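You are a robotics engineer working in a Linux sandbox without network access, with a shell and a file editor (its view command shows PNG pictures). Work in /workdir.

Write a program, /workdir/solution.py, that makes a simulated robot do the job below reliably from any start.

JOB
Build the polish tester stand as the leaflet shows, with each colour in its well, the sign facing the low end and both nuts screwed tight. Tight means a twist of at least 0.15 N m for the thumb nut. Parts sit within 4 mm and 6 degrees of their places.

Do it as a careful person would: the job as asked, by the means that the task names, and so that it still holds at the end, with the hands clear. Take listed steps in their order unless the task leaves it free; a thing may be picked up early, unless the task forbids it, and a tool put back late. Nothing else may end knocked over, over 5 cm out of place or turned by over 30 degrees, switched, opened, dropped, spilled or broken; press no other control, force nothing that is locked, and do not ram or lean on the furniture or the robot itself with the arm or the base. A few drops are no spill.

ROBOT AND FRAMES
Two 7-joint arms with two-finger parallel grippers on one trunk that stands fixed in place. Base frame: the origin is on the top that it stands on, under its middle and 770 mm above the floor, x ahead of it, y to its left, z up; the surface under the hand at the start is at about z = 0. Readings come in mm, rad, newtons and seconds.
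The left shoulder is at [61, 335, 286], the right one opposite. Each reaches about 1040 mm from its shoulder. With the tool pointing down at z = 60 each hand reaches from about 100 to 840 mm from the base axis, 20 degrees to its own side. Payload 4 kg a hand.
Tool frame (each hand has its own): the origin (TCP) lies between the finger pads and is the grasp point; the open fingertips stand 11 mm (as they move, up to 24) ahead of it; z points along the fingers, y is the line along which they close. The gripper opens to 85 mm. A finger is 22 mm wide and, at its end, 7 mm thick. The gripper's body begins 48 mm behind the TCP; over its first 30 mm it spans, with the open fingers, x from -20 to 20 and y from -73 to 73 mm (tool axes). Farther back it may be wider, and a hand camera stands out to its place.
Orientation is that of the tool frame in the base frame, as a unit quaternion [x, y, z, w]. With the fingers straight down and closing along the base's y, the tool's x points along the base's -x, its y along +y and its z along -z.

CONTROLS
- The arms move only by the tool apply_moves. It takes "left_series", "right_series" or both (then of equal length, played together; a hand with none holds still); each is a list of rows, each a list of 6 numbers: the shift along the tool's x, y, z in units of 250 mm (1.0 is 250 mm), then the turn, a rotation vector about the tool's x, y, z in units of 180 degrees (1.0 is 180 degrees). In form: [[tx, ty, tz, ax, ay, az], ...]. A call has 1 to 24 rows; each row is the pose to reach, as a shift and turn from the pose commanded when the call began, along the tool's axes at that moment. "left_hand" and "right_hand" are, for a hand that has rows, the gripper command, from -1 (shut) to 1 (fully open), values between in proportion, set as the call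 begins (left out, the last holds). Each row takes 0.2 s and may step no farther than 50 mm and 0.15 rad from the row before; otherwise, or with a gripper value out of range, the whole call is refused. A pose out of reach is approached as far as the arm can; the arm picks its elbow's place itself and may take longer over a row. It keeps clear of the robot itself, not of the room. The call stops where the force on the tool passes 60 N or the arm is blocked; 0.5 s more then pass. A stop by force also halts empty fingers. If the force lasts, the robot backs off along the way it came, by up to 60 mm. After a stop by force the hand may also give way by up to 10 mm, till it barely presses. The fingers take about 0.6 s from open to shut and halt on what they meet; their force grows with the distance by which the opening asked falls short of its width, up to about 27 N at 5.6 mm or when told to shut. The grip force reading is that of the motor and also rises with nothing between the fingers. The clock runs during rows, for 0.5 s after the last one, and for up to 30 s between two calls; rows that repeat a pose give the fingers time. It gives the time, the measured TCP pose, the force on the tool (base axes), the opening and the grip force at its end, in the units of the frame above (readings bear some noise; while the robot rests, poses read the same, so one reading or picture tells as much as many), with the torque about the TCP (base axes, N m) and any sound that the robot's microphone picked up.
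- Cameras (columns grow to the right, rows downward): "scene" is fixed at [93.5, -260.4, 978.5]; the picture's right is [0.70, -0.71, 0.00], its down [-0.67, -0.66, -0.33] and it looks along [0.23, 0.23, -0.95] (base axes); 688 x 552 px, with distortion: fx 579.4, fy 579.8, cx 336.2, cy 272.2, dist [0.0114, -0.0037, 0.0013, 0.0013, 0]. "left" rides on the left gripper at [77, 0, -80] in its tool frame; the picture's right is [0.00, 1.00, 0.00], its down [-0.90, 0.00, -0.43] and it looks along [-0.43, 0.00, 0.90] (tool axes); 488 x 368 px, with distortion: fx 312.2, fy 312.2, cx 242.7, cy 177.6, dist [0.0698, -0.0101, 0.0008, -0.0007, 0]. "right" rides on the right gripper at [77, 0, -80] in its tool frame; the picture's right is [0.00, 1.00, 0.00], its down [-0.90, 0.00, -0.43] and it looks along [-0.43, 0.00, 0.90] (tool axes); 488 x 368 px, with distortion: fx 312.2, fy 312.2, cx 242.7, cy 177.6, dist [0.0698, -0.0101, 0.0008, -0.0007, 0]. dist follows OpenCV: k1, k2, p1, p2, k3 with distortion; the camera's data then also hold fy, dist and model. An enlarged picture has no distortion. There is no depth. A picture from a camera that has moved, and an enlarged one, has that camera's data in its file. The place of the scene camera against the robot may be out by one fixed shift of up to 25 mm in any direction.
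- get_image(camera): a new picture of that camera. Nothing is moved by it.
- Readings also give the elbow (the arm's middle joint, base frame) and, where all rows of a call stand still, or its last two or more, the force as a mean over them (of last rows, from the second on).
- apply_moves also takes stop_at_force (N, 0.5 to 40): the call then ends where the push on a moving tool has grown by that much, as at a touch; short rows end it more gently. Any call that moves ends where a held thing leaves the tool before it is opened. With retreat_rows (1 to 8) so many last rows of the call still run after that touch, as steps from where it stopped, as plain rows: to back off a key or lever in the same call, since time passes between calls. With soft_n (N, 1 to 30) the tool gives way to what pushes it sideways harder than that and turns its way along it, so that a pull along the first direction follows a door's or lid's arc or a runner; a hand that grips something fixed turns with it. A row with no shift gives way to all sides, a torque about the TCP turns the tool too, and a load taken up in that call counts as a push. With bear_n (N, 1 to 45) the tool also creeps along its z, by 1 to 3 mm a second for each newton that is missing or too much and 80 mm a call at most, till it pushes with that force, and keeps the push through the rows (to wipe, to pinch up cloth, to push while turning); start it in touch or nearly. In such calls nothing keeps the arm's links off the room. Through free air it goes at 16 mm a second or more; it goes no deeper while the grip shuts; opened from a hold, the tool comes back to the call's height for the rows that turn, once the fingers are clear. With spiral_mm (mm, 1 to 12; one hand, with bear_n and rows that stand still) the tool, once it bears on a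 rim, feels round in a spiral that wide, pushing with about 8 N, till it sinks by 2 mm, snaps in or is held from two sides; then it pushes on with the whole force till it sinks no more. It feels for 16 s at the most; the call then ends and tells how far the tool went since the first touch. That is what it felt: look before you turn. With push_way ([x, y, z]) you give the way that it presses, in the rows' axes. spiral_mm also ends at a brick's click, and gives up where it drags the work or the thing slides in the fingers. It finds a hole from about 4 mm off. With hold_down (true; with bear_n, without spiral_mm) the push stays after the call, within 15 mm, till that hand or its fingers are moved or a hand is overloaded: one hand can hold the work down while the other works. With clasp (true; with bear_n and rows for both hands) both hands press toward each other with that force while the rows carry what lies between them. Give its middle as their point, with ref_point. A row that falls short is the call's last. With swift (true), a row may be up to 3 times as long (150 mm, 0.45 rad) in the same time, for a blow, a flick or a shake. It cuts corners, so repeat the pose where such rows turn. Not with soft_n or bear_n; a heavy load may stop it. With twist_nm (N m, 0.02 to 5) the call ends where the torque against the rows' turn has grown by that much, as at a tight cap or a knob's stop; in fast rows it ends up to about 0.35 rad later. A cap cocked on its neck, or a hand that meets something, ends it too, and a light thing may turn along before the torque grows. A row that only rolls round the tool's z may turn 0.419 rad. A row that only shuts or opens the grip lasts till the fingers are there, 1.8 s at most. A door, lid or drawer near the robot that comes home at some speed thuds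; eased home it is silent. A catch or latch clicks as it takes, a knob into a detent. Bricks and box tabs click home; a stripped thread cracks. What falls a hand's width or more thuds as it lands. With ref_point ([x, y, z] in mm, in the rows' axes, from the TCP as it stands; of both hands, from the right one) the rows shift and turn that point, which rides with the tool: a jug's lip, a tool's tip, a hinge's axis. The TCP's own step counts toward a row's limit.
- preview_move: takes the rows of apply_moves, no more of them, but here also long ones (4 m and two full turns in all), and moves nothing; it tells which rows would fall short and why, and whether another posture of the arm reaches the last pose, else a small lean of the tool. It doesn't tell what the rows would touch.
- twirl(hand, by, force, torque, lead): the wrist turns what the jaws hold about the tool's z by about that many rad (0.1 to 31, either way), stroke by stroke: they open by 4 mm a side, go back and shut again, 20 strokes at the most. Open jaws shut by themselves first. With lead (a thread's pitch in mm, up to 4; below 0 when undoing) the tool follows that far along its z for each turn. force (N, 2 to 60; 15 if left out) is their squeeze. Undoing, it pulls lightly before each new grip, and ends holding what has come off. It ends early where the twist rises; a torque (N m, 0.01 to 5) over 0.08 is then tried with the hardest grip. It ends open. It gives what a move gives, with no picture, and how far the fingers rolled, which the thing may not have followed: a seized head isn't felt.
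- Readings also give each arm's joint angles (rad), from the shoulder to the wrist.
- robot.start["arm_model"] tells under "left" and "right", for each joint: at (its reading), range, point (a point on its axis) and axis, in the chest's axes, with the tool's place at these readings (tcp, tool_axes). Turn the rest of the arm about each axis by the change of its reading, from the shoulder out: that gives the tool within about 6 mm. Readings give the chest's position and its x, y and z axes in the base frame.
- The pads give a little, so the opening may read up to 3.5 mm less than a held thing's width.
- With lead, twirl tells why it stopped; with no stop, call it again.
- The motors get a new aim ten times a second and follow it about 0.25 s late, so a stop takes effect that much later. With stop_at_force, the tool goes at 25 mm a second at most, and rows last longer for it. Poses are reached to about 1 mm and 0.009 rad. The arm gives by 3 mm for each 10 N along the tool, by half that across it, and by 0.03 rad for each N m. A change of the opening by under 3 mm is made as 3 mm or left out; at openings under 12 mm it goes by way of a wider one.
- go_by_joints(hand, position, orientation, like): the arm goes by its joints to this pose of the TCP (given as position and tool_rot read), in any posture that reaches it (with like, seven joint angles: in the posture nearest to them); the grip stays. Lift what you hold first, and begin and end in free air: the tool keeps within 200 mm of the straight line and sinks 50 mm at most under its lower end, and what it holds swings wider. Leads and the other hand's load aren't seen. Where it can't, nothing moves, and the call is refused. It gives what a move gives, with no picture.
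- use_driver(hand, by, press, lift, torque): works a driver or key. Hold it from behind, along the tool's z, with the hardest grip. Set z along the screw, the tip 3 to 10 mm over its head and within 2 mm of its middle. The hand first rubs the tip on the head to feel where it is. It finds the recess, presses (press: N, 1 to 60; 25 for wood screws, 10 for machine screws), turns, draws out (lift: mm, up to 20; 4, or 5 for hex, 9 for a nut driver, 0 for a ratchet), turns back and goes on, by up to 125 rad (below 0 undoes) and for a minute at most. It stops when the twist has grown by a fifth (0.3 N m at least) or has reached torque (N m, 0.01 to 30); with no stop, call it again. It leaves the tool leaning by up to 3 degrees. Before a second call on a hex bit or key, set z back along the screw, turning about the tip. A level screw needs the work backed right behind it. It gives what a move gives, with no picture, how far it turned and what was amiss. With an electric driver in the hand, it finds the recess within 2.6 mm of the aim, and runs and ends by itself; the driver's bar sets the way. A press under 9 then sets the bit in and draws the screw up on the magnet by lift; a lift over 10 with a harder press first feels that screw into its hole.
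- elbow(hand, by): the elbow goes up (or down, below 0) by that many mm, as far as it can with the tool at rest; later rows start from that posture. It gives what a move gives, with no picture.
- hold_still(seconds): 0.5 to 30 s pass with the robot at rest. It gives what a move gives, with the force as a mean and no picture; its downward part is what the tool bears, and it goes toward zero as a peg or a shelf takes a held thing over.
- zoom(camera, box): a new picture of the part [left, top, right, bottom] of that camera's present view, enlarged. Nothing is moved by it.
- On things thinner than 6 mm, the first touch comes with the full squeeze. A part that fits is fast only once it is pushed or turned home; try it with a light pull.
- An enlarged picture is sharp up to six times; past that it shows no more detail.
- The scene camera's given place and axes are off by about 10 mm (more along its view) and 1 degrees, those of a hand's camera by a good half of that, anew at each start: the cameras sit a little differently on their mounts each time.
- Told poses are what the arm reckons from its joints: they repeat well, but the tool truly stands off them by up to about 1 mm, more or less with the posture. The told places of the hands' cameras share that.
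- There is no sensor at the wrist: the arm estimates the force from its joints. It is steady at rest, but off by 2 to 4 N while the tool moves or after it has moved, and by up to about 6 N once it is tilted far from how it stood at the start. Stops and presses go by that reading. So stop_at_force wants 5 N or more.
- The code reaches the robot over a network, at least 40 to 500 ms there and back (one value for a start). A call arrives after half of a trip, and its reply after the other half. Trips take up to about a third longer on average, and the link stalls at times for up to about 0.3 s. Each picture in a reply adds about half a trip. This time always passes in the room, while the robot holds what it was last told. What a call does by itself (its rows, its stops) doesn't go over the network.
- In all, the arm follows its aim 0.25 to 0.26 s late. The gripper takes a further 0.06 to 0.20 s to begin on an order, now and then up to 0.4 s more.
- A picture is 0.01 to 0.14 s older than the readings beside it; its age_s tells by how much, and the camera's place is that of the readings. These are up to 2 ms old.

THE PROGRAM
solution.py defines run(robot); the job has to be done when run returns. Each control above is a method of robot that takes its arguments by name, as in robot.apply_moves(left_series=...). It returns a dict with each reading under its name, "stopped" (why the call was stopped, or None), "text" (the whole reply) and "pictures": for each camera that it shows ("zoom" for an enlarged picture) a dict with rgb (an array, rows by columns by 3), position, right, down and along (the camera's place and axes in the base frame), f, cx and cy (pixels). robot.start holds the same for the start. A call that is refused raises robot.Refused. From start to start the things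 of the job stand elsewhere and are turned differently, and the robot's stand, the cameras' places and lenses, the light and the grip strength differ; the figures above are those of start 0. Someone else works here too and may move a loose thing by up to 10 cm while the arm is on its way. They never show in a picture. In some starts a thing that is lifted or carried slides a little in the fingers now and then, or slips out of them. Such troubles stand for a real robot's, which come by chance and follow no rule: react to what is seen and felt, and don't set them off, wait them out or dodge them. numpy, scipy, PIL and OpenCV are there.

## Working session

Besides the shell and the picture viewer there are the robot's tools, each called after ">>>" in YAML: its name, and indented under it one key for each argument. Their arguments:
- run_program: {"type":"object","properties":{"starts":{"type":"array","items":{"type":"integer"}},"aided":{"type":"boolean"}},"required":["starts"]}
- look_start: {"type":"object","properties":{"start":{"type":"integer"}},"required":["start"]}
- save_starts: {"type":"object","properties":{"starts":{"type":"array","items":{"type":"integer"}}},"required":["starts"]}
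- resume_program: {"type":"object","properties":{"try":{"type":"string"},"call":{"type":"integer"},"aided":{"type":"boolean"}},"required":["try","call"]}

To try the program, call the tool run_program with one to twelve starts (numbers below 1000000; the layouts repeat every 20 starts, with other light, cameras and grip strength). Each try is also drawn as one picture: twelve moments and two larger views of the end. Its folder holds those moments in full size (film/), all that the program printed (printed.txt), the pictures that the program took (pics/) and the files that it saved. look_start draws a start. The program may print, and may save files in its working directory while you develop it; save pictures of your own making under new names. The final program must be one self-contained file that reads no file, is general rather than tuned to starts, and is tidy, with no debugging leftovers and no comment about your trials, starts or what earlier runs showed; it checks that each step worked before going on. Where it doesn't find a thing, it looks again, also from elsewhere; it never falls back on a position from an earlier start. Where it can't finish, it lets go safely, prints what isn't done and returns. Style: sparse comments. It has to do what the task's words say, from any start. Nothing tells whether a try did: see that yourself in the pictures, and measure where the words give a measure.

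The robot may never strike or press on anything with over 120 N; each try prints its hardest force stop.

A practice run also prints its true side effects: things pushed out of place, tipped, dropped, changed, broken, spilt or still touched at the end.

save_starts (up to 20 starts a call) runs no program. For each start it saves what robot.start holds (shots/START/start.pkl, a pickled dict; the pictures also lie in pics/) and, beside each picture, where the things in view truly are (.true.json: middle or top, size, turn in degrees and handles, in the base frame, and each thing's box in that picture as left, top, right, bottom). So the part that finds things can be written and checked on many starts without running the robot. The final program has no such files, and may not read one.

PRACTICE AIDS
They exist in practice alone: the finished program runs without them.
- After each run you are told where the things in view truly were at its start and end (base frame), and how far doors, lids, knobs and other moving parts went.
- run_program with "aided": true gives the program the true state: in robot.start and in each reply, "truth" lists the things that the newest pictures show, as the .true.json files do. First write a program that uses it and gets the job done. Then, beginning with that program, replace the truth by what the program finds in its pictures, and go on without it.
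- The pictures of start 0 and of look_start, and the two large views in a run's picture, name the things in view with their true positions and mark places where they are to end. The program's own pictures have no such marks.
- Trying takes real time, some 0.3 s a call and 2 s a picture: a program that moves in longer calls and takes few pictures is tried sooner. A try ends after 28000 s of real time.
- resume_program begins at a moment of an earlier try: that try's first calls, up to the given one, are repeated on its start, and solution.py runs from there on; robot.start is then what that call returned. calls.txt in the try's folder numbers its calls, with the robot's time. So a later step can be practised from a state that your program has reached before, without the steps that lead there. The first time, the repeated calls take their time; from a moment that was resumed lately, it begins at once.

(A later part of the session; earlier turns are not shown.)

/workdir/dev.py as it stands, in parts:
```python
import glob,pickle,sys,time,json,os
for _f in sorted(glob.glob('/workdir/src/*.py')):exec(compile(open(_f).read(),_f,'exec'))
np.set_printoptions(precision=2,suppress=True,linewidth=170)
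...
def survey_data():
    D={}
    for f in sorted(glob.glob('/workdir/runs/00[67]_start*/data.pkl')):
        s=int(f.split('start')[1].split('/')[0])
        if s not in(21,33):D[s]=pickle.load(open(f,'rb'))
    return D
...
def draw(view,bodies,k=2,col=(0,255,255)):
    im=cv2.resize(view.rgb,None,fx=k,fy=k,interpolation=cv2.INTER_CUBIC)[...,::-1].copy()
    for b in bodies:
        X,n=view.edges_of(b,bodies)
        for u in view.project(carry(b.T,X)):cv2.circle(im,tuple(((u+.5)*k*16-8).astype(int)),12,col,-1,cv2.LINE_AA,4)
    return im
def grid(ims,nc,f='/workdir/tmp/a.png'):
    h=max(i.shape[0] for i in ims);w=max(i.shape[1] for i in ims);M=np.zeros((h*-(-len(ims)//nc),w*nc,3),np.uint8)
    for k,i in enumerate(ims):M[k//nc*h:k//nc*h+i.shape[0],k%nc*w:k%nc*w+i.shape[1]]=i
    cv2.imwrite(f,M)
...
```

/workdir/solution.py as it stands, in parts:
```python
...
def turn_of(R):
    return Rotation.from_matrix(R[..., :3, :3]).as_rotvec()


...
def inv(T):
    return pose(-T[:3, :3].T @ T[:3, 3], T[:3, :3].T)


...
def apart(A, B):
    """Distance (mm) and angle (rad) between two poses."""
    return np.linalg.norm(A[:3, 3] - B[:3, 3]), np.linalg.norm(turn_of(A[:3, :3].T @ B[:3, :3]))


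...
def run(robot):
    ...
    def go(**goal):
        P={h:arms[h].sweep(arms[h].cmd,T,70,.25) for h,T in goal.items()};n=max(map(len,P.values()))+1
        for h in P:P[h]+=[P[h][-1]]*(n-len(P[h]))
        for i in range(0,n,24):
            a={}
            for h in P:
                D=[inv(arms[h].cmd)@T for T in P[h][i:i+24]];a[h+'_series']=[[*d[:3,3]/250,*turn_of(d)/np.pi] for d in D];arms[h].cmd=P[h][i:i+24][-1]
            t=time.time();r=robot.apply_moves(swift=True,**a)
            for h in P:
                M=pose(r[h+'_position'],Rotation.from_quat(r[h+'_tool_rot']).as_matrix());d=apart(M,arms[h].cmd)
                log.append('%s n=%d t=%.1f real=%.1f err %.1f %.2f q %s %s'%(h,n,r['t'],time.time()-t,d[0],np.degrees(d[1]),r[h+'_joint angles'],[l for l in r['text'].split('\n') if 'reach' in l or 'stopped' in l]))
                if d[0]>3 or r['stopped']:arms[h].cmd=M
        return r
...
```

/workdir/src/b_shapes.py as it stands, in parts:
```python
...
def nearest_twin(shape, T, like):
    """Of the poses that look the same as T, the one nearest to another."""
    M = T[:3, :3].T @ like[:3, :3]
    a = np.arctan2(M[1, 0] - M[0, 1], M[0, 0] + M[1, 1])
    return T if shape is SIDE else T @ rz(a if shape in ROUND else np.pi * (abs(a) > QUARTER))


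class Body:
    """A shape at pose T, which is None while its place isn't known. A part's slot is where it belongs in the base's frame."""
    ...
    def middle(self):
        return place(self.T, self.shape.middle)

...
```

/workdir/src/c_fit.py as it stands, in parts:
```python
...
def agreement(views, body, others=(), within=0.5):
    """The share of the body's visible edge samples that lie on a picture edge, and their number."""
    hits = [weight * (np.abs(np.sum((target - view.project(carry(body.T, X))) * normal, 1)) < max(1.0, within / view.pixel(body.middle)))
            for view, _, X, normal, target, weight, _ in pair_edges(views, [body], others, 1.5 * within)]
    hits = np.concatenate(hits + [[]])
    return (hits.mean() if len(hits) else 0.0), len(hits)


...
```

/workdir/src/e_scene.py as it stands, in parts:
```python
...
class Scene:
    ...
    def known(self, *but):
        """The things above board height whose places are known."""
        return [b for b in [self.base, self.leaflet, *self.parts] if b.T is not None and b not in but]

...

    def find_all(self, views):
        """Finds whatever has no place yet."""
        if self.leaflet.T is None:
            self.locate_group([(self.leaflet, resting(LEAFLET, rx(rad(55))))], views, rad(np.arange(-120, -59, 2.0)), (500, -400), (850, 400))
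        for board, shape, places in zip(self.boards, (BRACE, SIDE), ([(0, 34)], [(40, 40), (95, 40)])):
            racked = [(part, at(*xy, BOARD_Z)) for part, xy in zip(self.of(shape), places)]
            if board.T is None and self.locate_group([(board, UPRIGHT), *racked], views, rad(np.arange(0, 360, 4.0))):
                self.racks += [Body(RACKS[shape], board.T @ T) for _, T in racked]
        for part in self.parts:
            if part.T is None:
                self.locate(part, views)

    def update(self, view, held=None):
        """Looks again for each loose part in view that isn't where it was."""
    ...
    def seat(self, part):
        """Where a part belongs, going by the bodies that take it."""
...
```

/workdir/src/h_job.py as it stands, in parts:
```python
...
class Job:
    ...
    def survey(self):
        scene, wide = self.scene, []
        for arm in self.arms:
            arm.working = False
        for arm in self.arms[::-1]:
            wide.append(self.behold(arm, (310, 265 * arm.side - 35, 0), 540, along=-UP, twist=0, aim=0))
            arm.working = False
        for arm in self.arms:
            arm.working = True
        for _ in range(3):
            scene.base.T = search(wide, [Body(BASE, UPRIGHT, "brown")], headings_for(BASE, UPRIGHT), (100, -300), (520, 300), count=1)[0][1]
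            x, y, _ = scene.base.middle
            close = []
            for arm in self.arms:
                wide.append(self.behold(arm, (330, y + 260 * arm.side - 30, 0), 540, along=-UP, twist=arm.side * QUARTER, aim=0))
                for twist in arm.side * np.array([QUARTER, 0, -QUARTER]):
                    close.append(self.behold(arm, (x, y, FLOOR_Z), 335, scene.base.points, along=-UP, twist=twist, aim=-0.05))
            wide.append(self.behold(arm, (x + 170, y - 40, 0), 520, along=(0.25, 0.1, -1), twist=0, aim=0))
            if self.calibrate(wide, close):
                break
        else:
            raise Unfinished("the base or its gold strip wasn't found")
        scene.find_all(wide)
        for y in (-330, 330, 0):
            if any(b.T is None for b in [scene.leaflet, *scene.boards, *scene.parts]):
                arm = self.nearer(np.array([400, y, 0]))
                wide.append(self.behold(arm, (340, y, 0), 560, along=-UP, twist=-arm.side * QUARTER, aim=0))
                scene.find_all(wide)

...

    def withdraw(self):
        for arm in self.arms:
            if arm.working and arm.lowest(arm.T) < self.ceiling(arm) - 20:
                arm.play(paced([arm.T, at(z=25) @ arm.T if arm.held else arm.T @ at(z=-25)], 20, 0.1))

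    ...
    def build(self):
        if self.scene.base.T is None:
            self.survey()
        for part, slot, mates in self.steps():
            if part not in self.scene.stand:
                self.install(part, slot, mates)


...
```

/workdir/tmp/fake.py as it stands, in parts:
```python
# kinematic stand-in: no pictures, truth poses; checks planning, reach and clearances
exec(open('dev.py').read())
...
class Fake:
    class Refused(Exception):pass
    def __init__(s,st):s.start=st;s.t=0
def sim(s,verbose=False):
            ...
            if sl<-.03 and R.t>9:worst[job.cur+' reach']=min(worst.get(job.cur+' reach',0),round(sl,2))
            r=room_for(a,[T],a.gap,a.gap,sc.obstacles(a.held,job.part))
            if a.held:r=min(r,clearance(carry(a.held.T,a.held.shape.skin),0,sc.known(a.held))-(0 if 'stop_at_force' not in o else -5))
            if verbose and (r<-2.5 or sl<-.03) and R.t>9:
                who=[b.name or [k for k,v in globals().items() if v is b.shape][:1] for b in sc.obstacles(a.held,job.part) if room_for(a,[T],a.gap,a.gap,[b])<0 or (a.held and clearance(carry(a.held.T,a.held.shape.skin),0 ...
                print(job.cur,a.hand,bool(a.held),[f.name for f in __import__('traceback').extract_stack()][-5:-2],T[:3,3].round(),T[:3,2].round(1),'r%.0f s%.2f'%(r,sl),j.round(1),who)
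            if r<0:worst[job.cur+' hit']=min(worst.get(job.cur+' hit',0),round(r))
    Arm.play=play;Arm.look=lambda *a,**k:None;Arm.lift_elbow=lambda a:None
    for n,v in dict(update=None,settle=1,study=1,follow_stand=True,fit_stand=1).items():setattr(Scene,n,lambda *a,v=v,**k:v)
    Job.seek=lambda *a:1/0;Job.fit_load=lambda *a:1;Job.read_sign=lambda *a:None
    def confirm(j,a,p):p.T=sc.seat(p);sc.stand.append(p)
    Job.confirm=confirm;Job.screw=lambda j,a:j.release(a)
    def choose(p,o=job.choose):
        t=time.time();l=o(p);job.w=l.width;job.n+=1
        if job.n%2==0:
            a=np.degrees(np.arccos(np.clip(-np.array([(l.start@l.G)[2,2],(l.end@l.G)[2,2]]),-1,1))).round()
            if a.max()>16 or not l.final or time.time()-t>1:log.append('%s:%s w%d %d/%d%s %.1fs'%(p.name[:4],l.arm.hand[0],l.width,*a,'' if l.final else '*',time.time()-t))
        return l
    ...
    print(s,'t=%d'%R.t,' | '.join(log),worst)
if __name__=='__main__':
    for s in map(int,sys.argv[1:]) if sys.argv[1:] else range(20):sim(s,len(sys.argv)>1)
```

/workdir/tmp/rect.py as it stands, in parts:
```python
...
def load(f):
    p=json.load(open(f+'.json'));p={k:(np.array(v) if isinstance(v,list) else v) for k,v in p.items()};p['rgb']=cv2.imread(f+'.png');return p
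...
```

```bash
cd /workdir; python3 tmp/fake.py 11 2>&1 | cut -c1-200 | head -4
cat > hooks.py <<'E'


# ================= dev hooks
import pickle, time, base64, zlib, traceback
np.set_printoptions(precision=1, suppress=True, linewidth=200)
class Stop(BaseException): pass
def pack(r):
    r = dict(r)
    if r.get('pictures'):
        r['pictures'] = {k: dict(p, rgb=cv2.imencode('.png', np.asarray(p['rgb'], np.uint8))[1]) for k, p in r['pictures'].items()}
    return r
def unpack(r):
    r = dict(r)
    if r.get('pictures'):
        r['pictures'] = {k: dict(p, rgb=cv2.imdecode(p['rgb'], 1)) for k, p in r['pictures'].items()}
    return r
class Dev: n = 0; t = 0; out = None; job = None; setbacks = 0; t0 = time.time(); depth = 0
def log(*a):
    if Dev.out: print('[%d %.0fs]' % (Dev.n, Dev.t), *a, file=Dev.out, flush=True)
class Recorder:
    def __init__(s, robot, start): s.robot, s.start, s.Refused, s.f = robot, start, robot.Refused, open('rec.pkl', 'wb')
    def __getattr__(s, name):
        def call(**k):
            if time.time() - Dev.t0 > CONFIG.get('minutes', 70) * 60: raise Stop('time')
            r = getattr(s.robot, name)(**k); Dev.n += 1; Dev.t = r.get('t', Dev.t)
            pickle.dump((Dev.n, name, k, pack(r)), s.f); s.f.flush()
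            extra = [l for l in r['text'].split('\n') if l and not l.startswith(('left_', 'right_', 't:', 'chest'))]
            if name not in ('zoom', 'apply_moves') or any('sound' in l or 'heard' in l or 'reach' in l or 'left the' in l for l in extra): log(name, ' / '.join(extra)[:400])
            return r
        return call
def state_of(job):
    sc = job.scene; B = [sc.base, sc.leaflet, *sc.boards, *sc.parts]
    return dict(n=Dev.n, B=[(b.T, b.last, b.slot) for b in B], stand=[B.index(b) for b in sc.stand], racks=[(r.shape is RACKS[SIDE], r.T) for r in sc.racks],
                arms=[{k: getattr(a, k) for k in ('T', 'joints', 'gap', 'mount', 'wood', 'working', 'camera')} for a in job.arms])
def restore(job, st):
    sc = job.scene; B = [sc.base, sc.leaflet, *sc.boards, *sc.parts]; Dev.n = st['n']
    for b, v in zip(B, st['B']): b.T, b.last, b.slot = v
    sc.stand = [B[k] for k in st['stand']]; sc.racks = [Body(RACKS[SIDE if k else BRACE], T) for k, T in st['racks']]
    for a, v in zip(job.arms, st['arms']): a.__dict__.update(v)
def six(T): return '(%.1f %.1f %.1f | %.1f %.1f %.1f)' % (*T[:3, 3], *np.degrees(turn_of(T)))
def spy(cls, name, before=None, after=None):
    f = getattr(cls, name)
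    def g(*a, **k):
        c = before(*a, **k) if before else None
        r = f(*a, **k)
        if after: after(c, r, *a, **k)
        return r
    setattr(cls, name, g)
def r2(v): return v if v is None else '%.2f' % v
spy(Job, 'install', lambda j, p, *a: log('=====', p.name))
def checkpoint(c, r, j, *a):
    if Dev.out:
        with open('states.pkl', 'ab') as f: pickle.dump(state_of(j), f)
    log('checkpoint', len(j.scene.stand) - 1)
    if len(j.scene.stand) - 1 >= CONFIG.get('steps', 99): raise Stop('steps')
spy(Job, 'install', None, checkpoint); spy(Job, 'survey', None, checkpoint)
spy(Job, 'calibrate', None, lambda c, r, j, w, cl: log('calibrate', r, *[six(a.mount) for a in j.arms], six(j.scene.base.T), r2(agreement(cl, j.scene.base)[0])))
spy(Scene, 'find_all', None, lambda c, r, s, v: log('found', *['%s %s' % (b.name[:4], None if b.T is None else '%s/%.1f' % (b.middle.round().astype(int), b.T[2, 2])) for b in [s.leaflet, *s.boards, *s.parts]]))
spy(Job, 'choose', None, lambda c, l, j, p: log('plan', l.arm.hand, 'w%d' % l.width, six(l.G), 'tilts', np.degrees(np.arccos(np.clip(-np.array([(l.start @ l.G)[2, 2], (l.end @ l.G)[2, 2]]), -1, 1))).round(), l.final, r2(l.price)))
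spy(Scene, 'study', lambda s, p, v: p.T, lambda c, r, s, p, v: log('study', r2(r), six(inv(c) @ p.T), p.middle, r2(p.T[2, 2])))
spy(Job, 'fit_load', lambda j, a, v: a.grasp, lambda c, r, j, a, v: log('load', r2(r), six(a.leg.G @ a.grasp)))
spy(Scene, 'fit_stand', lambda s, *a: s.base.T, lambda c, r, s, *a: log('stand', r2(r), six(inv(c) @ s.base.T), *['%s%s' % (b.name[0], (inv(s.base.T @ b.slot) @ b.T)[:2, 3]) for b in s.stand[1:] if b.shape in (SIDE, TRAY)]))
def felt(c, r, a, T, *k):
    j = Dev.job; p = a.held
    log('feel', r, 'to go %.1f' % apart(a.T, T)[0], 'F', a.force - c, six(inv(nearest_twin(p.shape, j.scene.seat(p), p.T)) @ p.T) if p and a.leg.final else '', 'q3 %.2f' % a.joints[2])
spy(Arm, 'feel', lambda a, *k: a.force, felt)
spy(Arm, 'grip', None, lambda c, r, a, g: log('grip %.0f -> %.1f' % (g, a.gap)))
spy(Body, 'forget', lambda b: log('forget', b.name))
spy(Scene, 'locate', None, lambda c, r, s, b, *a: b.last is not None and log('locate', b.name, None if b.T is None else (b.middle, r2(b.T[2, 2]))))
def confirmed(j, a, p):
    pass
def setback(j):
    Dev.setbacks += 1; log('SETBACK', traceback.format_exc().strip().split('\n')[-1])
    if Dev.setbacks >= CONFIG.get('setbacks', 99): raise Stop('setbacks')
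spy(Job, 'withdraw', setback)
def made(c, r, j, robot):
    Dev.job = j
    if Dev.state: restore(j, Dev.state)
spy(Job, '__init__', None, made)
plain_run = run
def run(robot):
    start, Dev.state = robot.start, None
    if RESUME:
        start, Dev.state = pickle.loads(zlib.decompress(base64.b64decode(RESUME)))
        for p in start['pictures'].values(): p['rgb'] = np.zeros(p['rgb'], np.uint8)
    Dev.out = open('log.txt', 'w'); Dev.t0 = time.time(); rec = Recorder(robot, start)
    pickle.dump((pack(start), Dev.state), rec.f)
    try: plain_run(rec)
    except Stop as e: print('dev stop', e)
    except Exception: log(traceback.format_exc()); raise
    finally: log('END real %.0f s' % (time.time() - Dev.t0))
E
cat > build.py <<'E'
# build.py final | dev [key=value ...] [resume=runs/DIR:steps_done]
import sys,glob,pickle,base64,zlib,cv2
src=''.join(open(f).read() for f in sorted(glob.glob('/workdir/src/*.py')))
def items(f):
    f=open(f,'rb')
    while True:
        try:yield pickle.load(f)
        except EOFError:return
if sys.argv[1]=='dev':
    cfg=dict(a.split('=') for a in sys.argv[2:]);res=None
    if 'resume' in cfg:
        d,k=cfg.pop('resume').split(':');start=next(items(d+'/rec.pkl'))[0]
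        for p in start['pictures'].values():p['rgb']=cv2.imdecode(p['rgb'],1).shape
        st=[s for s in items(d+'/states.pkl') if len(s['stand'])-1==int(k)][-1];start.pop('truth',0)
        res=base64.b64encode(zlib.compress(pickle.dumps((start,st)))).decode();print('resume at call',st['n'])
    src+='\nCONFIG=%r\nRESUME=%r\n'%({k:float(v) for k,v in cfg.items()},res)+open('/workdir/hooks.py').read()
open('/workdir/solution.py','w').write(src);compile(src,'s','exec')
E
cat > replay.py <<'E'
# replay.py runs/DIR [calls whose pictures to draw ...]; old=1 env uses the run's own code
import sys,os,glob,pickle
d=sys.argv[1].rstrip('/');d=d if os.path.exists(d) else sorted(glob.glob('/workdir/runs/'+d+'*'))[0];WANT=[int(a) for a in sys.argv[2:] if a.isdigit()]
exec(open('/workdir/dev.py').read())
if os.environ.get('old'):exec(open(d+'/solution.py').read().split('\nCONFIG=')[0])
CONFIG={};RESUME=None;exec(open('/workdir/hooks.py').read())
def items(f):
    f=open(f,'rb')
    while True:
        try:yield pickle.load(f)
        except EOFError:return
VIEWS={};IMS=[];SNAP={}
class Tape:
    class Refused(Exception):pass
    def __init__(s):s.it=items(d+'/rec.pkl');st,Dev.state=next(s.it);s.start=unpack(st)
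    def __getattr__(s,name):
        def call(**k):
            if Dev.n in VIEWS:
                sc=Dev.job.scene;SNAP[Dev.n]=[Body(b.shape,b.T,b.colour,b.name) for b in sc.known()]
                if Dev.n in WANT:
                    im=draw(VIEWS[Dev.n],sc.known(),float(os.environ.get('k',1.3)));cv2.putText(im,str(Dev.n),(5,18),0,.6,(0,0,255),2);IMS.append(im)
            if WANT and Dev.n>=max(WANT):raise Stop()
            try:n,nm,kk,r=next(s.it)
            except StopIteration:raise Stop()
            if nm!=name:print('diverged at',n,name,nm);raise Stop()
            Dev.n=n;Dev.t=r.get('t',Dev.t);Dev.reply=r;return unpack(r)
        return call
def looked(c,v,a,*k):VIEWS[Dev.n]=v;v.truth=Dev.reply.get('truth');v.held=a.held and a.held.name
spy(Arm,'look',None,looked)
def play(verbose=False):
    global open
    Dev.out=sys.stdout if verbose else None;os.chdir('/workdir/tmp')
    try:plain_run(Tape())
    except Stop:pass
    os.chdir('/workdir')
    if IMS:grid(IMS,min(len(IMS),int(os.environ.get('nc',2))))
d=os.path.abspath(d)
if __name__=='__main__':play(bool(os.environ.get('v')))
E
python3 build.py dev steps=5 setbacks=3 minutes=15
```

```text
11 t=450 nut:r w25 15/15* 0.5s | nut:r w25 15/15* 0.6s {'side hit': -35, 'red  hit': -2, 'oran hit': -2, 'yell hit': -2, 'gree hit': -2, 'blue hit': -2, 'purp hit': -2}
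```

>>> run_program:
  starts: [0,7,8,10]
  aided: true

```text
start 0: the program ran to its end; ended at 154 s after 97 calls; force stops 0; side effects: tester brace is still touched; picture: runs/008_start0/film.png
truly, at the start (base frame, mm): tester stand base middle [332.0, 13.0, 14.0], turned -18.0 degrees; stepped side middle [355.0, -280.0, 93.0], turned -90.0 degrees; well tray middle [172.0, 240.0, 16.0], turned 81.0 degrees; stepped side middle [355.0, -335.0, 93.0], turned -90.0 degrees; well tray middle [254.0, 316.0, 16.0], turned 90.0 degrees; notched brace middle [323.0, 262.0, 26.0], turned -93.0 degrees; header sign middle [410.0, 230.0, 36.0], turned 84.0 degrees; red polish tester middle [438.0, -193.0, 44.0], turned 4.0 degrees; orange polish tester middle [311.0, -237.0, 44.0], turned -126.0 degrees; yellow polish tester middle [286.0, -164.0, 44.0], turned 73.0 degrees; green polish tester middle [340.0, -173.0, 44.0], turned -16.0 degrees; blue polish tester middle [126.0, -155.0, 15.0], turned -92.0 degrees; purple polish tester middle [412.0, -137.0, 44.0], turned 107.0 degrees; thumb nut middle [210.0, -218.0, 18.0], turned 171.0 degrees; thumb nut middle [219.0, -399.0, 10.0], turned 108.0 degrees; leaflet middle [649.0, -63.0, 133.0], turned -90.0 degrees
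truly, at the end (base frame, mm): tester stand base middle [332.0, 13.0, 14.0], turned -18.0 degrees; stepped side middle [262.0, 37.0, 99.0], turned -18.0 degrees; well tray middle [172.0, 240.0, 16.0], turned 81.0 degrees; stepped side middle [402.0, -10.0, 99.0], turned -18.0 degrees; well tray middle [254.0, 316.0, 16.0], turned 90.0 degrees; notched brace middle [292.0, -574.0, 430.0], turned -106.0 degrees; header sign middle [410.0, 230.0, 36.0], turned 84.0 degrees; red polish tester middle [438.0, -193.0, 44.0], turned 4.0 degrees; orange polish tester middle [311.0, -237.0, 44.0], turned -126.0 degrees; yellow polish tester middle [286.0, -164.0, 44.0], turned 73.0 degrees; green polish tester middle [340.0, -173.0, 44.0], turned -16.0 degrees; blue polish tester middle [126.0, -155.0, 15.0], turned -92.0 degrees; purple polish tester middle [412.0, -137.0, 44.0], turned 107.0 degrees; thumb nut middle [210.0, -218.0, 18.0], turned 171.0 degrees; thumb nut middle [219.0, -399.0, 10.0], turned 108.0 degrees; striped box lid middle [255.0, -765.0, 377.0], turned -115.0 degrees
truly, parts that move: white drawer unit top drawer slides from 0 (shut) to 250 (open) mm: -0 at the start, -0 to -0 on the way, -0 at the end
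brace: it doesn't go in from this grip
Not done: there is nowhere to put the brace down

start 7: the program ran to its end; ended at 212 s after 148 calls; force stops 0; side effects: tester side is still touched; picture: runs/008_start7/film.png
truly, at the start (base frame, mm): tester stand base middle [326.0, 51.0, 14.0], turned 24.0 degrees; stepped side middle [363.0, -278.0, 93.0], turned -88.0 degrees; well tray middle [197.0, 318.0, 16.0], turned -91.0 degrees; stepped side middle [365.0, -333.0, 93.0], turned -88.0 degrees; well tray middle [271.0, 317.0, 16.0], turned -91.0 degrees; notched brace middle [341.0, 315.0, 26.0], turned -91.0 degrees; header sign middle [412.0, 313.0, 36.0], turned -91.0 degrees; red polish tester middle [327.0, -243.0, 44.0], turned -167.0 degrees; orange polish tester middle [251.0, -207.0, 44.0], turned 113.0 degrees; yellow polish tester middle [444.0, -194.0, 44.0], turned 144.0 degrees; green polish tester middle [290.0, -155.0, 44.0], turned 14.0 degrees; blue polish tester middle [228.0, -153.0, 44.0], turned -88.0 degrees; purple polish tester middle [432.0, -138.0, 44.0], turned 120.0 degrees; thumb nut middle [226.0, -268.0, 18.0], turned -99.0 degrees; thumb nut middle [230.0, -338.0, 18.0], turned -88.0 degrees; leaflet middle [596.0, 58.0, 133.0], turned -89.0 degrees
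truly, at the end (base frame, mm): tester stand base middle [326.0, 52.0, 14.0], turned 23.0 degrees; stepped side middle [259.0, 23.0, 116.0], turned 24.0 degrees; well tray middle [197.0, 318.0, 16.0], turned -91.0 degrees; stepped side middle [365.0, -333.0, 93.0], turned -88.0 degrees; well tray middle [271.0, 317.0, 16.0], turned -91.0 degrees; notched brace middle [341.0, 315.0, 26.0], turned -91.0 degrees; header sign middle [412.0, 313.0, 36.0], turned -91.0 degrees; orange polish tester middle [251.0, -207.0, 44.0], turned 113.0 degrees; yellow polish tester middle [444.0, -194.0, 44.0], turned 144.0 degrees; green polish tester middle [290.0, -155.0, 44.0], turned 14.0 degrees; blue polish tester middle [228.0, -153.0, 44.0], turned -88.0 degrees; purple polish tester middle [432.0, -138.0, 44.0], turned 120.0 degrees; thumb nut middle [226.0, -268.0, 18.0], turned -99.0 degrees; stand parts board middle [307.0, 316.0, 10.0], turned -91.0 degrees; leaflet middle [596.0, 58.0, 133.0], turned -89.0 degrees; polish board middle [322.0, -239.0, 10.0], turned -88.0 degrees
truly, parts that move: white drawer unit top drawer slides from 0 (shut) to 250 (open) mm: -0 at the start, -0 to -0 on the way, -0 at the end
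side: it doesn't go in from this grip
side: it slipped out of the fingers
side: it doesn't go in from this grip
dev stop setbacks

start 8: the program ran to its end; ended at 311 s after 204 calls; force stops 0; side effects: tester brace is still touched; picture: runs/008_start8/film.png
truly, at the start (base frame, mm): tester stand base middle [281.0, 72.0, 14.0], turned -93.0 degrees; stepped side middle [355.0, -280.0, 93.0], turned -90.0 degrees; well tray middle [177.0, 286.0, 16.0], turned 75.0 degrees; stepped side middle [355.0, -335.0, 93.0], turned -90.0 degrees; well tray middle [278.0, 300.0, 16.0], turned -90.0 degrees; notched brace middle [348.0, 300.0, 26.0], turned -90.0 degrees; header sign middle [442.0, 252.0, 36.0], turned -78.0 degrees; red polish tester middle [375.0, -150.0, 44.0], turned -90.0 degrees; orange polish tester middle [202.0, -214.0, 44.0], turned -96.0 degrees; yellow polish tester middle [438.0, -201.0, 44.0], turned -110.0 degrees; green polish tester middle [338.0, -214.0, 44.0], turned -62.0 degrees; blue polish tester middle [187.0, -160.0, 44.0], turned 33.0 degrees; purple polish tester middle [269.0, -176.0, 44.0], turned -113.0 degrees; thumb nut middle [205.0, -270.0, 18.0], turned 147.0 degrees; thumb nut middle [207.0, -348.0, 18.0], turned -27.0 degrees; leaflet middle [615.0, 70.0, 133.0], turned -82.0 degrees
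truly, at the end (base frame, mm): tester stand base middle [281.0, 72.0, 14.0], turned -93.0 degrees; stepped side middle [283.0, 147.0, 106.0], turned -93.0 degrees; well tray middle [178.0, 286.0, 16.0], turned 75.0 degrees; stepped side middle [276.0, -1.0, 99.0], turned -93.0 degrees; well tray middle [279.0, 300.0, 16.0], turned -90.0 degrees; notched brace middle [296.0, -570.0, 433.0], turned -31.0 degrees; header sign middle [443.0, 252.0, 36.0], turned -78.0 degrees; red polish tester middle [375.0, -150.0, 44.0], turned -90.0 degrees; orange polish tester middle [202.0, -214.0, 44.0], turned -96.0 degrees; yellow polish tester middle [438.0, -201.0, 44.0], turned -110.0 degrees; green polish tester middle [338.0, -214.0, 44.0], turned -62.0 degrees; blue polish tester middle [187.0, -160.0, 44.0], turned 33.0 degrees; purple polish tester middle [269.0, -176.0, 44.0], turned -113.0 degrees; thumb nut middle [205.0, -270.0, 18.0], turned 147.0 degrees; thumb nut middle [207.0, -348.0, 18.0], turned -27.0 degrees; striped box lid middle [255.0, -765.0, 377.0], turned -115.0 degrees
side: it doesn't go in from this grip
brace: it doesn't go in from this grip
Not done: there is nowhere to put the brace down

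start 10: the program ran to its end; ended at 179 s after 115 calls; force stops 0; side effects: tester brace is still touched; picture: runs/008_start10/film.png
truly, at the start (base frame, mm): tester stand base middle [269.0, 41.0, 14.0], turned 28.0 degrees; stepped side middle [365.0, -277.0, 93.0], turned -85.0 degrees; well tray middle [182.0, 286.0, 16.0], turned -91.0 degrees; stepped side middle [370.0, -332.0, 93.0], turned -85.0 degrees; well tray middle [271.0, 304.0, 16.0], turned -101.0 degrees; notched brace middle [326.0, 285.0, 26.0], turned -91.0 degrees; header sign middle [411.0, 337.0, 36.0], turned -107.0 degrees; red polish tester middle [374.0, -146.0, 44.0], turned -85.0 degrees; orange polish tester middle [230.0, -218.0, 44.0], turned -85.0 degrees; yellow polish tester middle [300.0, -152.0, 44.0], turned -85.0 degrees; green polish tester middle [424.0, -175.0, 44.0], turned -91.0 degrees; blue polish tester middle [356.0, -211.0, 44.0], turned 87.0 degrees; purple polish tester middle [432.0, -232.0, 44.0], turned 85.0 degrees; thumb nut middle [216.0, -178.0, 18.0], turned 5.0 degrees; thumb nut middle [213.0, -362.0, 18.0], turned 100.0 degrees; leaflet middle [624.0, 26.0, 133.0], turned -84.0 degrees
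truly, at the end (base frame, mm): tester stand base middle [269.0, 41.0, 14.0], turned 28.0 degrees; stepped side middle [203.0, 6.0, 99.0], turned 28.0 degrees; well tray middle [182.0, 286.0, 16.0], turned -91.0 degrees; stepped side middle [333.0, 76.0, 99.0], turned 28.0 degrees; well tray middle [271.0, 304.0, 16.0], turned -101.0 degrees; notched brace middle [295.0, -573.0, 436.0], turned -76.0 degrees; header sign middle [411.0, 337.0, 36.0], turned -107.0 degrees; red polish tester middle [374.0, -146.0, 44.0], turned -85.0 degrees; orange polish tester middle [230.0, -218.0, 44.0], turned -85.0 degrees; yellow polish tester middle [300.0, -152.0, 44.0], turned -85.0 degrees; green polish tester middle [424.0, -175.0, 44.0], turned -91.0 degrees; blue polish tester middle [356.0, -211.0, 44.0], turned 87.0 degrees; purple polish tester middle [432.0, -232.0, 44.0], turned 85.0 degrees; thumb nut middle [216.0, -178.0, 18.0], turned 5.0 degrees; thumb nut middle [213.0, -362.0, 18.0], turned 100.0 degrees; striped box lid middle [255.0, -765.0, 377.0], turned -115.0 degrees
truly, parts that move: white drawer unit top drawer slides from 0 (shut) to 250 (open) mm: -0 at the start, -0 to -0 on the way, -0 at the end
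brace: it doesn't go in from this grip
Not done: there is nowhere to put the brace down
```

```bash
cd /workdir; cut -c1-230 runs/008_start0/log.txt; echo; cut -c1-200 runs/008_start7/log.txt | sed -n '4,60p'; head -5 runs/008_start0/calls.txt | cut -c1-200
```

```text
[2 4s] elbow right hand out of reach, approached as far as the arm can: row 1
[11 20s] elbow left hand out of reach, approached as far as the arm can: row 1
[24 39s] elbow right hand out of reach, approached as far as the arm can: row 1
[30 48s] calibrate True (3.4 5.6 -1.5 | 0.2 0.0 0.3) (0.3 4.3 -8.0 | -0.1 -0.4 -0.0) (332.2 13.6 -0.0 | 0.0 0.0 -18.1) 0.82
[30 48s] found leaf [648 -65 133]/0.6 boar [289 264   3]/1.0 boar [ 315 -240    2]/1.0 tray [255 316  16]/1.0 tray [173 240  16]/1.0 sign [411 230  36]/1.0 red  [ 438 -193   43]/1.0 oran [ 311 -237   44]/1.0 yell [ 286 -163   44]/
[30 48s] checkpoint 0
[30 48s] ===== side
[30 48s] plan right w10 (0.0 55.0 140.8 | 127.3 127.3 0.0) tilts [0. 0.] True 0.98
[32 58s] plan right w10 (0.0 55.0 140.8 | 127.3 127.3 0.0) tilts [0. 0.] True 0.98
[34 61s] elbow right hand out of reach, approached as far as the arm can: row 1
[36 63s] study 0.90 (0.4 0.0 0.6 | 0.1 -0.0 -0.1) [ 354.7 -279.8   91.7] 1.00
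[38 67s] feel False to go 0.3 F [ 0.7  0.6 -0.9]  q3 -0.92
[39 68s] grip 0 -> 10.0
[42 72s] elbow right hand out of reach, approached as far as the arm can: row 1
[44 75s] load 0.98 (0.7 -1.0 -0.5 | -0.8 0.2 -0.0)
[44 75s] stand 0.82 (0.3 -0.2 -0.2 | 0.0 -0.0 -0.1)
[46 78s] load 0.99 (0.8 -1.4 -0.0 | -1.0 0.2 -0.0)
[46 78s] stand 0.85 (-0.2 0.2 0.4 | -0.0 0.1 0.1)
[49 82s] feel True to go 14.5 F [-0.7 -1.   0.7] (0.2 0.4 11.4 | 0.1 0.1 0.0) q3 -0.56
[51 83s] load 0.99 (0.9 -1.3 0.1 | -1.0 0.2 -0.0)
[51 83s] stand 0.85 (0.4 0.2 0.1 | 0.0 0.0 0.0)
[54 87s] feel True to go 14.6 F [ 1.2 -0.4  2. ] (-0.2 0.5 11.5 | 0.1 0.0 0.2) q3 -0.55
[56 88s] load 0.99 (1.0 -1.3 0.3 | -1.0 0.1 -0.0)
[56 88s] stand 0.85 (-0.1 -0.3 -0.1 | -0.0 0.0 -0.0)
[59 93s] feel False to go 1.7 F [ 0.1 -0.7  3.4] (0.3 -0.7 -1.0 | -0.6 -0.0 0.0) q3 -0.53
[60 94s] grip 24 -> 24.5
[62 95s] stand 0.78 (-0.0 -0.0 0.0 | -0.0 -0.0 -0.1) s[0.2 0.5]
[62 95s] checkpoint 1
[62 95s] ===== side
[62 95s] plan right w10 (0.0 55.0 140.8 | 127.3 127.3 0.0) tilts [0. 0.] True 0.84
[64 99s] plan right w10 (0.0 55.0 140.8 | 127.3 127.3 0.0) tilts [0. 0.] True 0.84
[66 102s] elbow right hand out of reach, approached as far as the arm can: row 1
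[68 104s] study 0.91 (0.4 -0.1 0.9 | 0.1 0.0 0.0) [ 354.8 -335.1   92. ] 1.00
[70 107s] feel False to go 0.4 F [-1.2  1.9  0.2]  q3 -0.98
[71 108s] grip 0 -> 10.0
[74 112s] elbow right hand out of reach, approached as far as the arm can: row 1
[76 115s] load 0.57 (-0.7 37.2 -2.2 | 12.7 0.6 0.0)
[76 115s] stand 0.68 (0.5 1.2 0.1 | -0.0 0.0 0.3) s[-0.3 -0.2]
[78 118s] load 0.95 (1.1 2.6 0.3 | 0.4 0.1 0.0)
[78 118s] stand 0.70 (-0.4 -1.1 -1.1 | 0.1 -0.1 -0.3) s[-0.2  0.1]
[81 124s] feel False to go 4.0 F [ 1.3 -0.7  4.8] (-0.0 1.7 0.6 | 0.3 0.0 0.0) q3 -0.63
[82 125s] grip 24 -> 24.5
[84 127s] stand 0.81 (-0.3 0.0 0.2 | 0.1 0.0 -0.0) s[0. 0.] s[-0.2  0.1]
[84 127s] checkpoint 2
[84 127s] ===== brace
[84 127s] plan right w8 (2.8 0.0 32.4 | 178.5 0.0 -23.5) tilts [15. 15.] True 1.34
[86 132s] plan right w8 (2.8 0.0 32.4 | 178.5 0.0 -23.5) tilts [15. 15.] True 1.34
[88 136s] elbow right hand out of reach, approached as far as the arm can: row 1
[90 139s] study 0.95 (0.3 0.1 1.0 | 0.7 -0.2 -0.0) [322.5 263.1  26.1] 1.00
[92 142s] feel False to go 0.5 F [ 0.2 -0.7 -1. ]  q3 -0.35
[93 143s] grip 0 -> 8.0
[96 149s] load 0.47 (3.2 -0.1 10.3 | -0.0 -4.9 0.1)
[96 149s] stand 0.73 (0.5 -0.1 1.3 | -0.0 -0.0 0.0) s[-0.1  0. ] s[-0. -0.]
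[96 149s] SETBACK <run_path>.Setback: it doesn't go in from this grip
[97 154s] END real 275 s

[28 44s] found leaf [593  63 133]/0.6 boar [307 315   2]/1.0 boar [ 321 -237    3]/1.0 tray [197 317  15]/1.0 tray [271 315  15]/1.0 sign [411 312  35]/1.0 red  [ 326 -241   44]/1.0 oran [ 251 -205   
[28 44s] checkpoint 0
[28 44s] ===== side
[28 44s] plan right w10 (0.0 55.0 140.8 | 127.3 127.3 0.0) tilts [0. 0.] True 0.98
[30 55s] plan right w10 (0.0 55.0 140.8 | 127.3 127.3 0.0) tilts [0. 0.] True 1.00
[32 57s] elbow right hand out of reach, approached as far as the arm can: row 1
[34 59s] study 0.86 (-0.1 1.6 0.8 | 0.3 0.1 0.0) [ 363.  -276.5   92.8] 1.00
[36 63s] feel False to go 0.9 F [-0.1  0.7  0.4]  q3 -1.07
[37 64s] grip 0 -> 9.9
[40 68s] elbow right hand out of reach, approached as far as the arm can: row 1
[42 73s] load 0.92 (0.9 13.5 -13.0 | 6.7 0.2 -0.0)
[42 73s] stand 0.77 (-0.9 1.0 -0.7 | 0.0 0.0 -0.0)
[44 75s] load 0.86 (1.1 16.0 -13.2 | 7.1 0.1 -0.0)
[44 75s] stand 0.79 (1.1 -0.3 0.3 | 0.2 0.0 0.1)
[47 80s] feel True to go 13.3 F [0.5 0.9 2.8] (-1.0 0.1 10.5 | -0.2 0.3 0.1) q3 -0.46
[49 81s] load 0.91 (1.2 18.1 -13.9 | 7.7 0.0 -0.0)
[49 81s] stand 0.75 (-0.3 -0.4 0.1 | -0.0 -0.0 -0.0)
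[52 86s] feel True to go 7.7 F [ 0.7 -1.2 -0.9] (0.6 0.2 4.6 | 0.2 -0.1 0.0) q3 -0.44
[54 87s] load 0.89 (1.2 15.7 -13.3 | 6.8 0.0 -0.0)
[54 87s] stand 0.78 (0.1 0.2 -0.1 | 0.0 0.0 0.0)
[57 92s] feel True to go 8.1 F [-0.7  0.   1.6] (0.6 -0.0 5.3 | -0.3 -0.0 0.1) q3 -0.43
[59 93s] load 0.89 (1.2 14.4 -12.8 | 6.1 0.0 -0.0)
[59 93s] stand 0.77 (-0.0 -0.1 0.0 | -0.0 -0.0 -0.0)
[62 97s] feel True to go 12.8 F [0.2 0.  1.7] (-0.1 0.4 9.5 | 0.3 -0.1 0.2) q3 -0.41
[64 98s] load 0.83 (1.5 17.3 -13.9 | 7.3 -0.1 -0.0)
[64 98s] stand 0.78 (0.2 0.2 -0.2 | 0.0 0.0 0.0)
[67 102s] feel True to go 12.8 F [-1.2 -0.4  2.3] (-1.0 -0.1 10.1 | -0.3 0.2 -0.1) q3 -0.41
[69 103s] load 0.86 (1.1 14.5 -13.1 | 6.2 0.1 -0.0)
[69 103s] stand 0.77 (-0.0 -0.3 0.3 | -0.0 0.0 -0.0)
[72 108s] feel True to go 8.5 F [0.8 0.4 1.5] (0.4 -2.6 6.1 | -0.6 -0.1 0.0) q3 -0.39
[73 109s] SETBACK <run_path>.Setback: it doesn't go in from this grip
[76 113s] load 0.69 (1.1 13.7 -12.9 | 5.9 0.1 -0.0)
[76 113s] forget orange tester
[76 113s] locate orange tester (array([ 249.4, -206.5,   44.1]), '1.00')
[78 119s] feel False to go 0.6 F [ 0.5 -1.1 -0.3]  q3 -0.49
[79 120s] grip 24 -> 23.9
[81 121s] plan right w10 (0.0 55.0 140.8 | 127.3 -127.3 0.0) tilts [1. 0.] True 0.27
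[84 129s] plan right w10 (0.0 55.0 140.8 | 127.3 -127.3 0.0) tilts [0. 0.] True 0.27
[86 131s] elbow right hand out of reach, approached as far as the arm can: row 1
[88 134s] study 0.74 (0.0 1.5 0.7 | 1.0 -0.1 -0.0) [ 363.  -171.1   93.7] 1.00
[90 137s] feel False to go 1.2 F [-1.1 -1.7  0.1]  q3 -0.85
[91 138s] grip 0 -> 9.9
[92 140s] apply_moves right joints allow a turn about the tool's z of: [2.793, -4.712] / stopped in row 3 (right hand): the held thing left the tool; the commanded pose is now the measured one
[92 140s] forget side
[92 140s] SETBACK <run_path>.Setback: it slipped out of the fingers
[93 140s] apply_moves right joints allow a turn about the tool's z of: [2.793, -4.712] / stopped in row 1 (right hand): the held thing left the tool; the commanded pose is now the measured one
[95 144s] elbow right hand out of reach, approached as far as the arm can: row 1
[99 151s] elbow right hand out of reach, approached as far as the arm can: row 1
[101 154s] locate side (array([ 357.1, -158.2,   92.6]), '1.00')
[101 154s] plan right w10 (0.0 55.0 140.8 | 127.3 -127.3 0.0) tilts [1. 0.] True 0.27
[103 156s] plan right w10 (0.0 55.0 140.8 | 127.3 -127.3 0.0) tilts [0. 0.] True 0.27
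[105 162s] elbow right hand out of reach, approached as far as the arm can: row 1
[107 164s] study 0.76 (-1.8 1.1 0.8 | 1.2 0.3 0.1) [ 356.6 -158.8   93.5] 1.00
[109 168s] feel False to go 0.3 F [-0.8 -1.1 -0.5]  q3 2.59
[110 169s] grip 0 -> 9.9
[113 173s] elbow right hand out of reach, approached as far as the arm can: row 1
[115 175s] load 0.49 (-1.5 7.8 -12.0 | 3.8 0.0 -0.2)
1 1.0 s apply_moves
2 3.8 s elbow
3 7.8 s apply_moves
4 7.9 s zoom
5 11.8 s apply_moves
```

```bash
cd /workdir; k=1.2 nc=3 python3 replay.py runs/008_start0 36 44 46 76 90 96
```

```text
brace: it doesn't go in from this grip
Not done: there is nowhere to put the brace down
```

View /workdir/tmp/a.png

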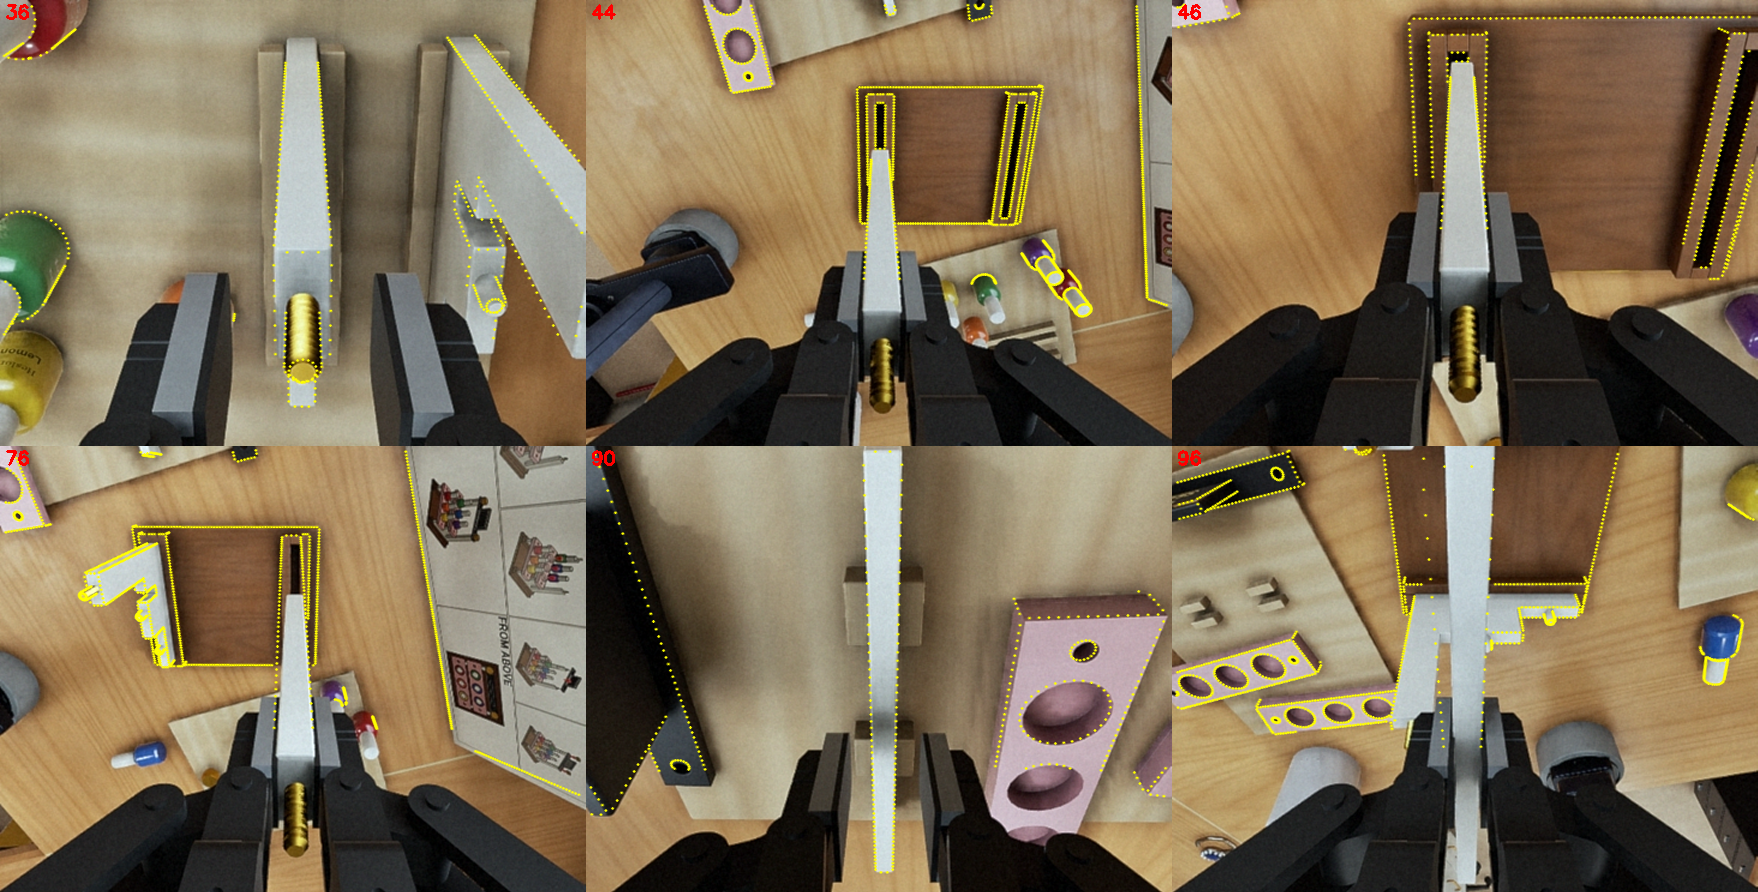

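```bash
cd /workdir; k=1.0 nc=4 python3 replay.py runs/008_start7 34 42 44 49 54 81 88 115 >/dev/null; cat > tmp/tr.py <<'E'
import sys,pickle
f=open(sys.argv[1]+'/rec.pkl','rb');pickle.load(f);a,b=int(sys.argv[2]),int(sys.argv[3]);name=sys.argv[4]
while True:
    try:n,nm,k,r=pickle.load(f)
    except EOFError:break
    if a<=n<=b:
        if name=='q':
            for h in('left','right'):
                if h+'_series' in k or k.get('hand')==h:print(n,nm,h,r['t'],r[h+'_position'],r[h+'_joint angles'],r[h+'_elbow'])
        elif name=='text':print(n,nm,r['text'][-600:].replace('\n',' / '))
        elif r.get('truth') and nm=='zoom':print(n,[(t['centre'],t['yaw'],t['tilt']) for t in r['truth'] if name in t['name']])
E
python3 tmp/tr.py runs/008_start7 30 60 side;  python3 tmp/tr.py runs/008_start7 29 43 q; python3 tmp/tr.py runs/008_start7 103 110 q
```

```text
30 [([363.0, -278.0, 93.0], -88.0, 0), ([365.0, -333.0, 93.0], -88.0, 0)]
34 [([363.0, -278.0, 93.0], -88.0, 0), ([365.0, -333.0, 93.0], -88.0, 0)]
42 [([256.0, 23.0, 294.0], 24.0, 4), ([365.0, -333.0, 93.0], -88.0, 0)]
44 [([259.0, 20.0, 130.0], 24.0, 1), ([365.0, -333.0, 93.0], -88.0, 0)]
49 [([259.0, 20.0, 129.0], 24.0, 1), ([365.0, -333.0, 93.0], -88.0, 0)]
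54 [([259.0, 18.0, 131.0], 24.0, 2), ([365.0, -333.0, 93.0], -88.0, 0)]
59 [([259.0, 19.0, 130.0], 24.0, 2), ([365.0, -333.0, 93.0], -88.0, 0)]
29 apply_moves right 54.6 [366.4, -271.3, 337.5] [1.545, -0.07, 1.311, 1.78, 0.066, 1.384, -0.246] [69.0, -354.0, 706.0]
31 apply_moves right 55.9 [366.4, -271.2, 337.5] [1.545, -0.07, 1.311, 1.78, 0.068, 1.384, -0.246] [69.8, -354.0, 705.8]
32 elbow right 56.8 [366.4, -271.2, 337.5] [1.545, -0.07, 1.311, 1.78, 0.068, 1.384, -0.246] [68.9, -354.1, 706.0]
33 apply_moves right 59.3 [417.4, -274.4, 187.3] [0.977, 0.435, 1.134, 1.983, -0.469, 1.023, 0.415] [170.0, -183.9, 665.0]
35 apply_moves right 60.6 [417.0, -276.5, 179.4] [0.969, 0.445, 1.124, 2.002, -0.48, 0.991, 0.428] [173.2, -181.0, 663.0]
36 apply_moves right 62.6 [418.4, -273.9, 148.7] [0.911, 0.508, 1.07, 2.04, -0.571, 0.93, 0.506] [194.9, -170.1, 651.2]
37 apply_moves right 63.8 [418.4, -274.1, 148.5] [0.911, 0.508, 1.07, 2.042, -0.569, 0.929, 0.504] [194.9, -170.1, 651.2]
38 apply_moves right 65.1 [418.5, -274.3, 178.6] [0.96, 0.452, 1.119, 1.997, -0.492, 1.0, 0.436] [176.1, -181.0, 661.9]
39 apply_moves right 67.1 [417.9, -274.4, 356.1] [1.176, 0.23, 1.304, 1.597, -0.229, 1.491, 0.176] [108.0, -239.9, 693.9]
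40 elbow right 68.4 [418.0, -274.5, 356.1] [1.052, 0.173, 1.098, 1.597, -0.162, 1.47, 0.093] [105.9, -265.9, 699.0]
41 apply_moves right 72.7 [233.9, 71.8, 355.5] [1.494, 0.309, 0.485, 1.358, -0.147, 1.508, 0.967] [76.1, -199.9, 686.0]
43 apply_moves right 75.4 [233.7, 74.4, 188.5] [1.534, 0.504, 0.469, 1.646, -0.143, 1.115, 0.944] [72.9, -124.9, 653.1]
104 apply_moves right 157.7 [362.9, -161.6, 339.0] [-1.688, -0.785, -1.162, 1.639, -0.73, 1.805, -0.848] [86.0, -29.9, 579.0]
105 elbow right 161.8 [362.7, -161.5, 338.8] [-2.429, -0.098, -2.834, 1.656, -0.03, 1.393, -1.714] [81.0, -288.1, 704.1]
106 apply_moves right 164.2 [329.3, -110.6, 188.6] [-2.051, -0.286, -2.55, 1.986, -0.199, 0.925, -1.424] [101.0, -214.1, 689.0]
108 apply_moves right 165.6 [328.5, -114.2, 181.3] [-2.084, -0.288, -2.552, 2.014, -0.239, 0.897, -1.365] [105.1, -214.1, 688.0]
109 apply_moves right 167.6 [329.2, -113.1, 151.4] [-2.128, -0.349, -2.594, 2.053, -0.286, 0.815, -1.319] [123.1, -195.9, 680.0]
110 apply_moves right 168.8 [329.3, -113.0, 151.3] [-2.128, -0.349, -2.594, 2.053, -0.286, 0.815, -1.319] [123.1, -195.9, 680.0]
```

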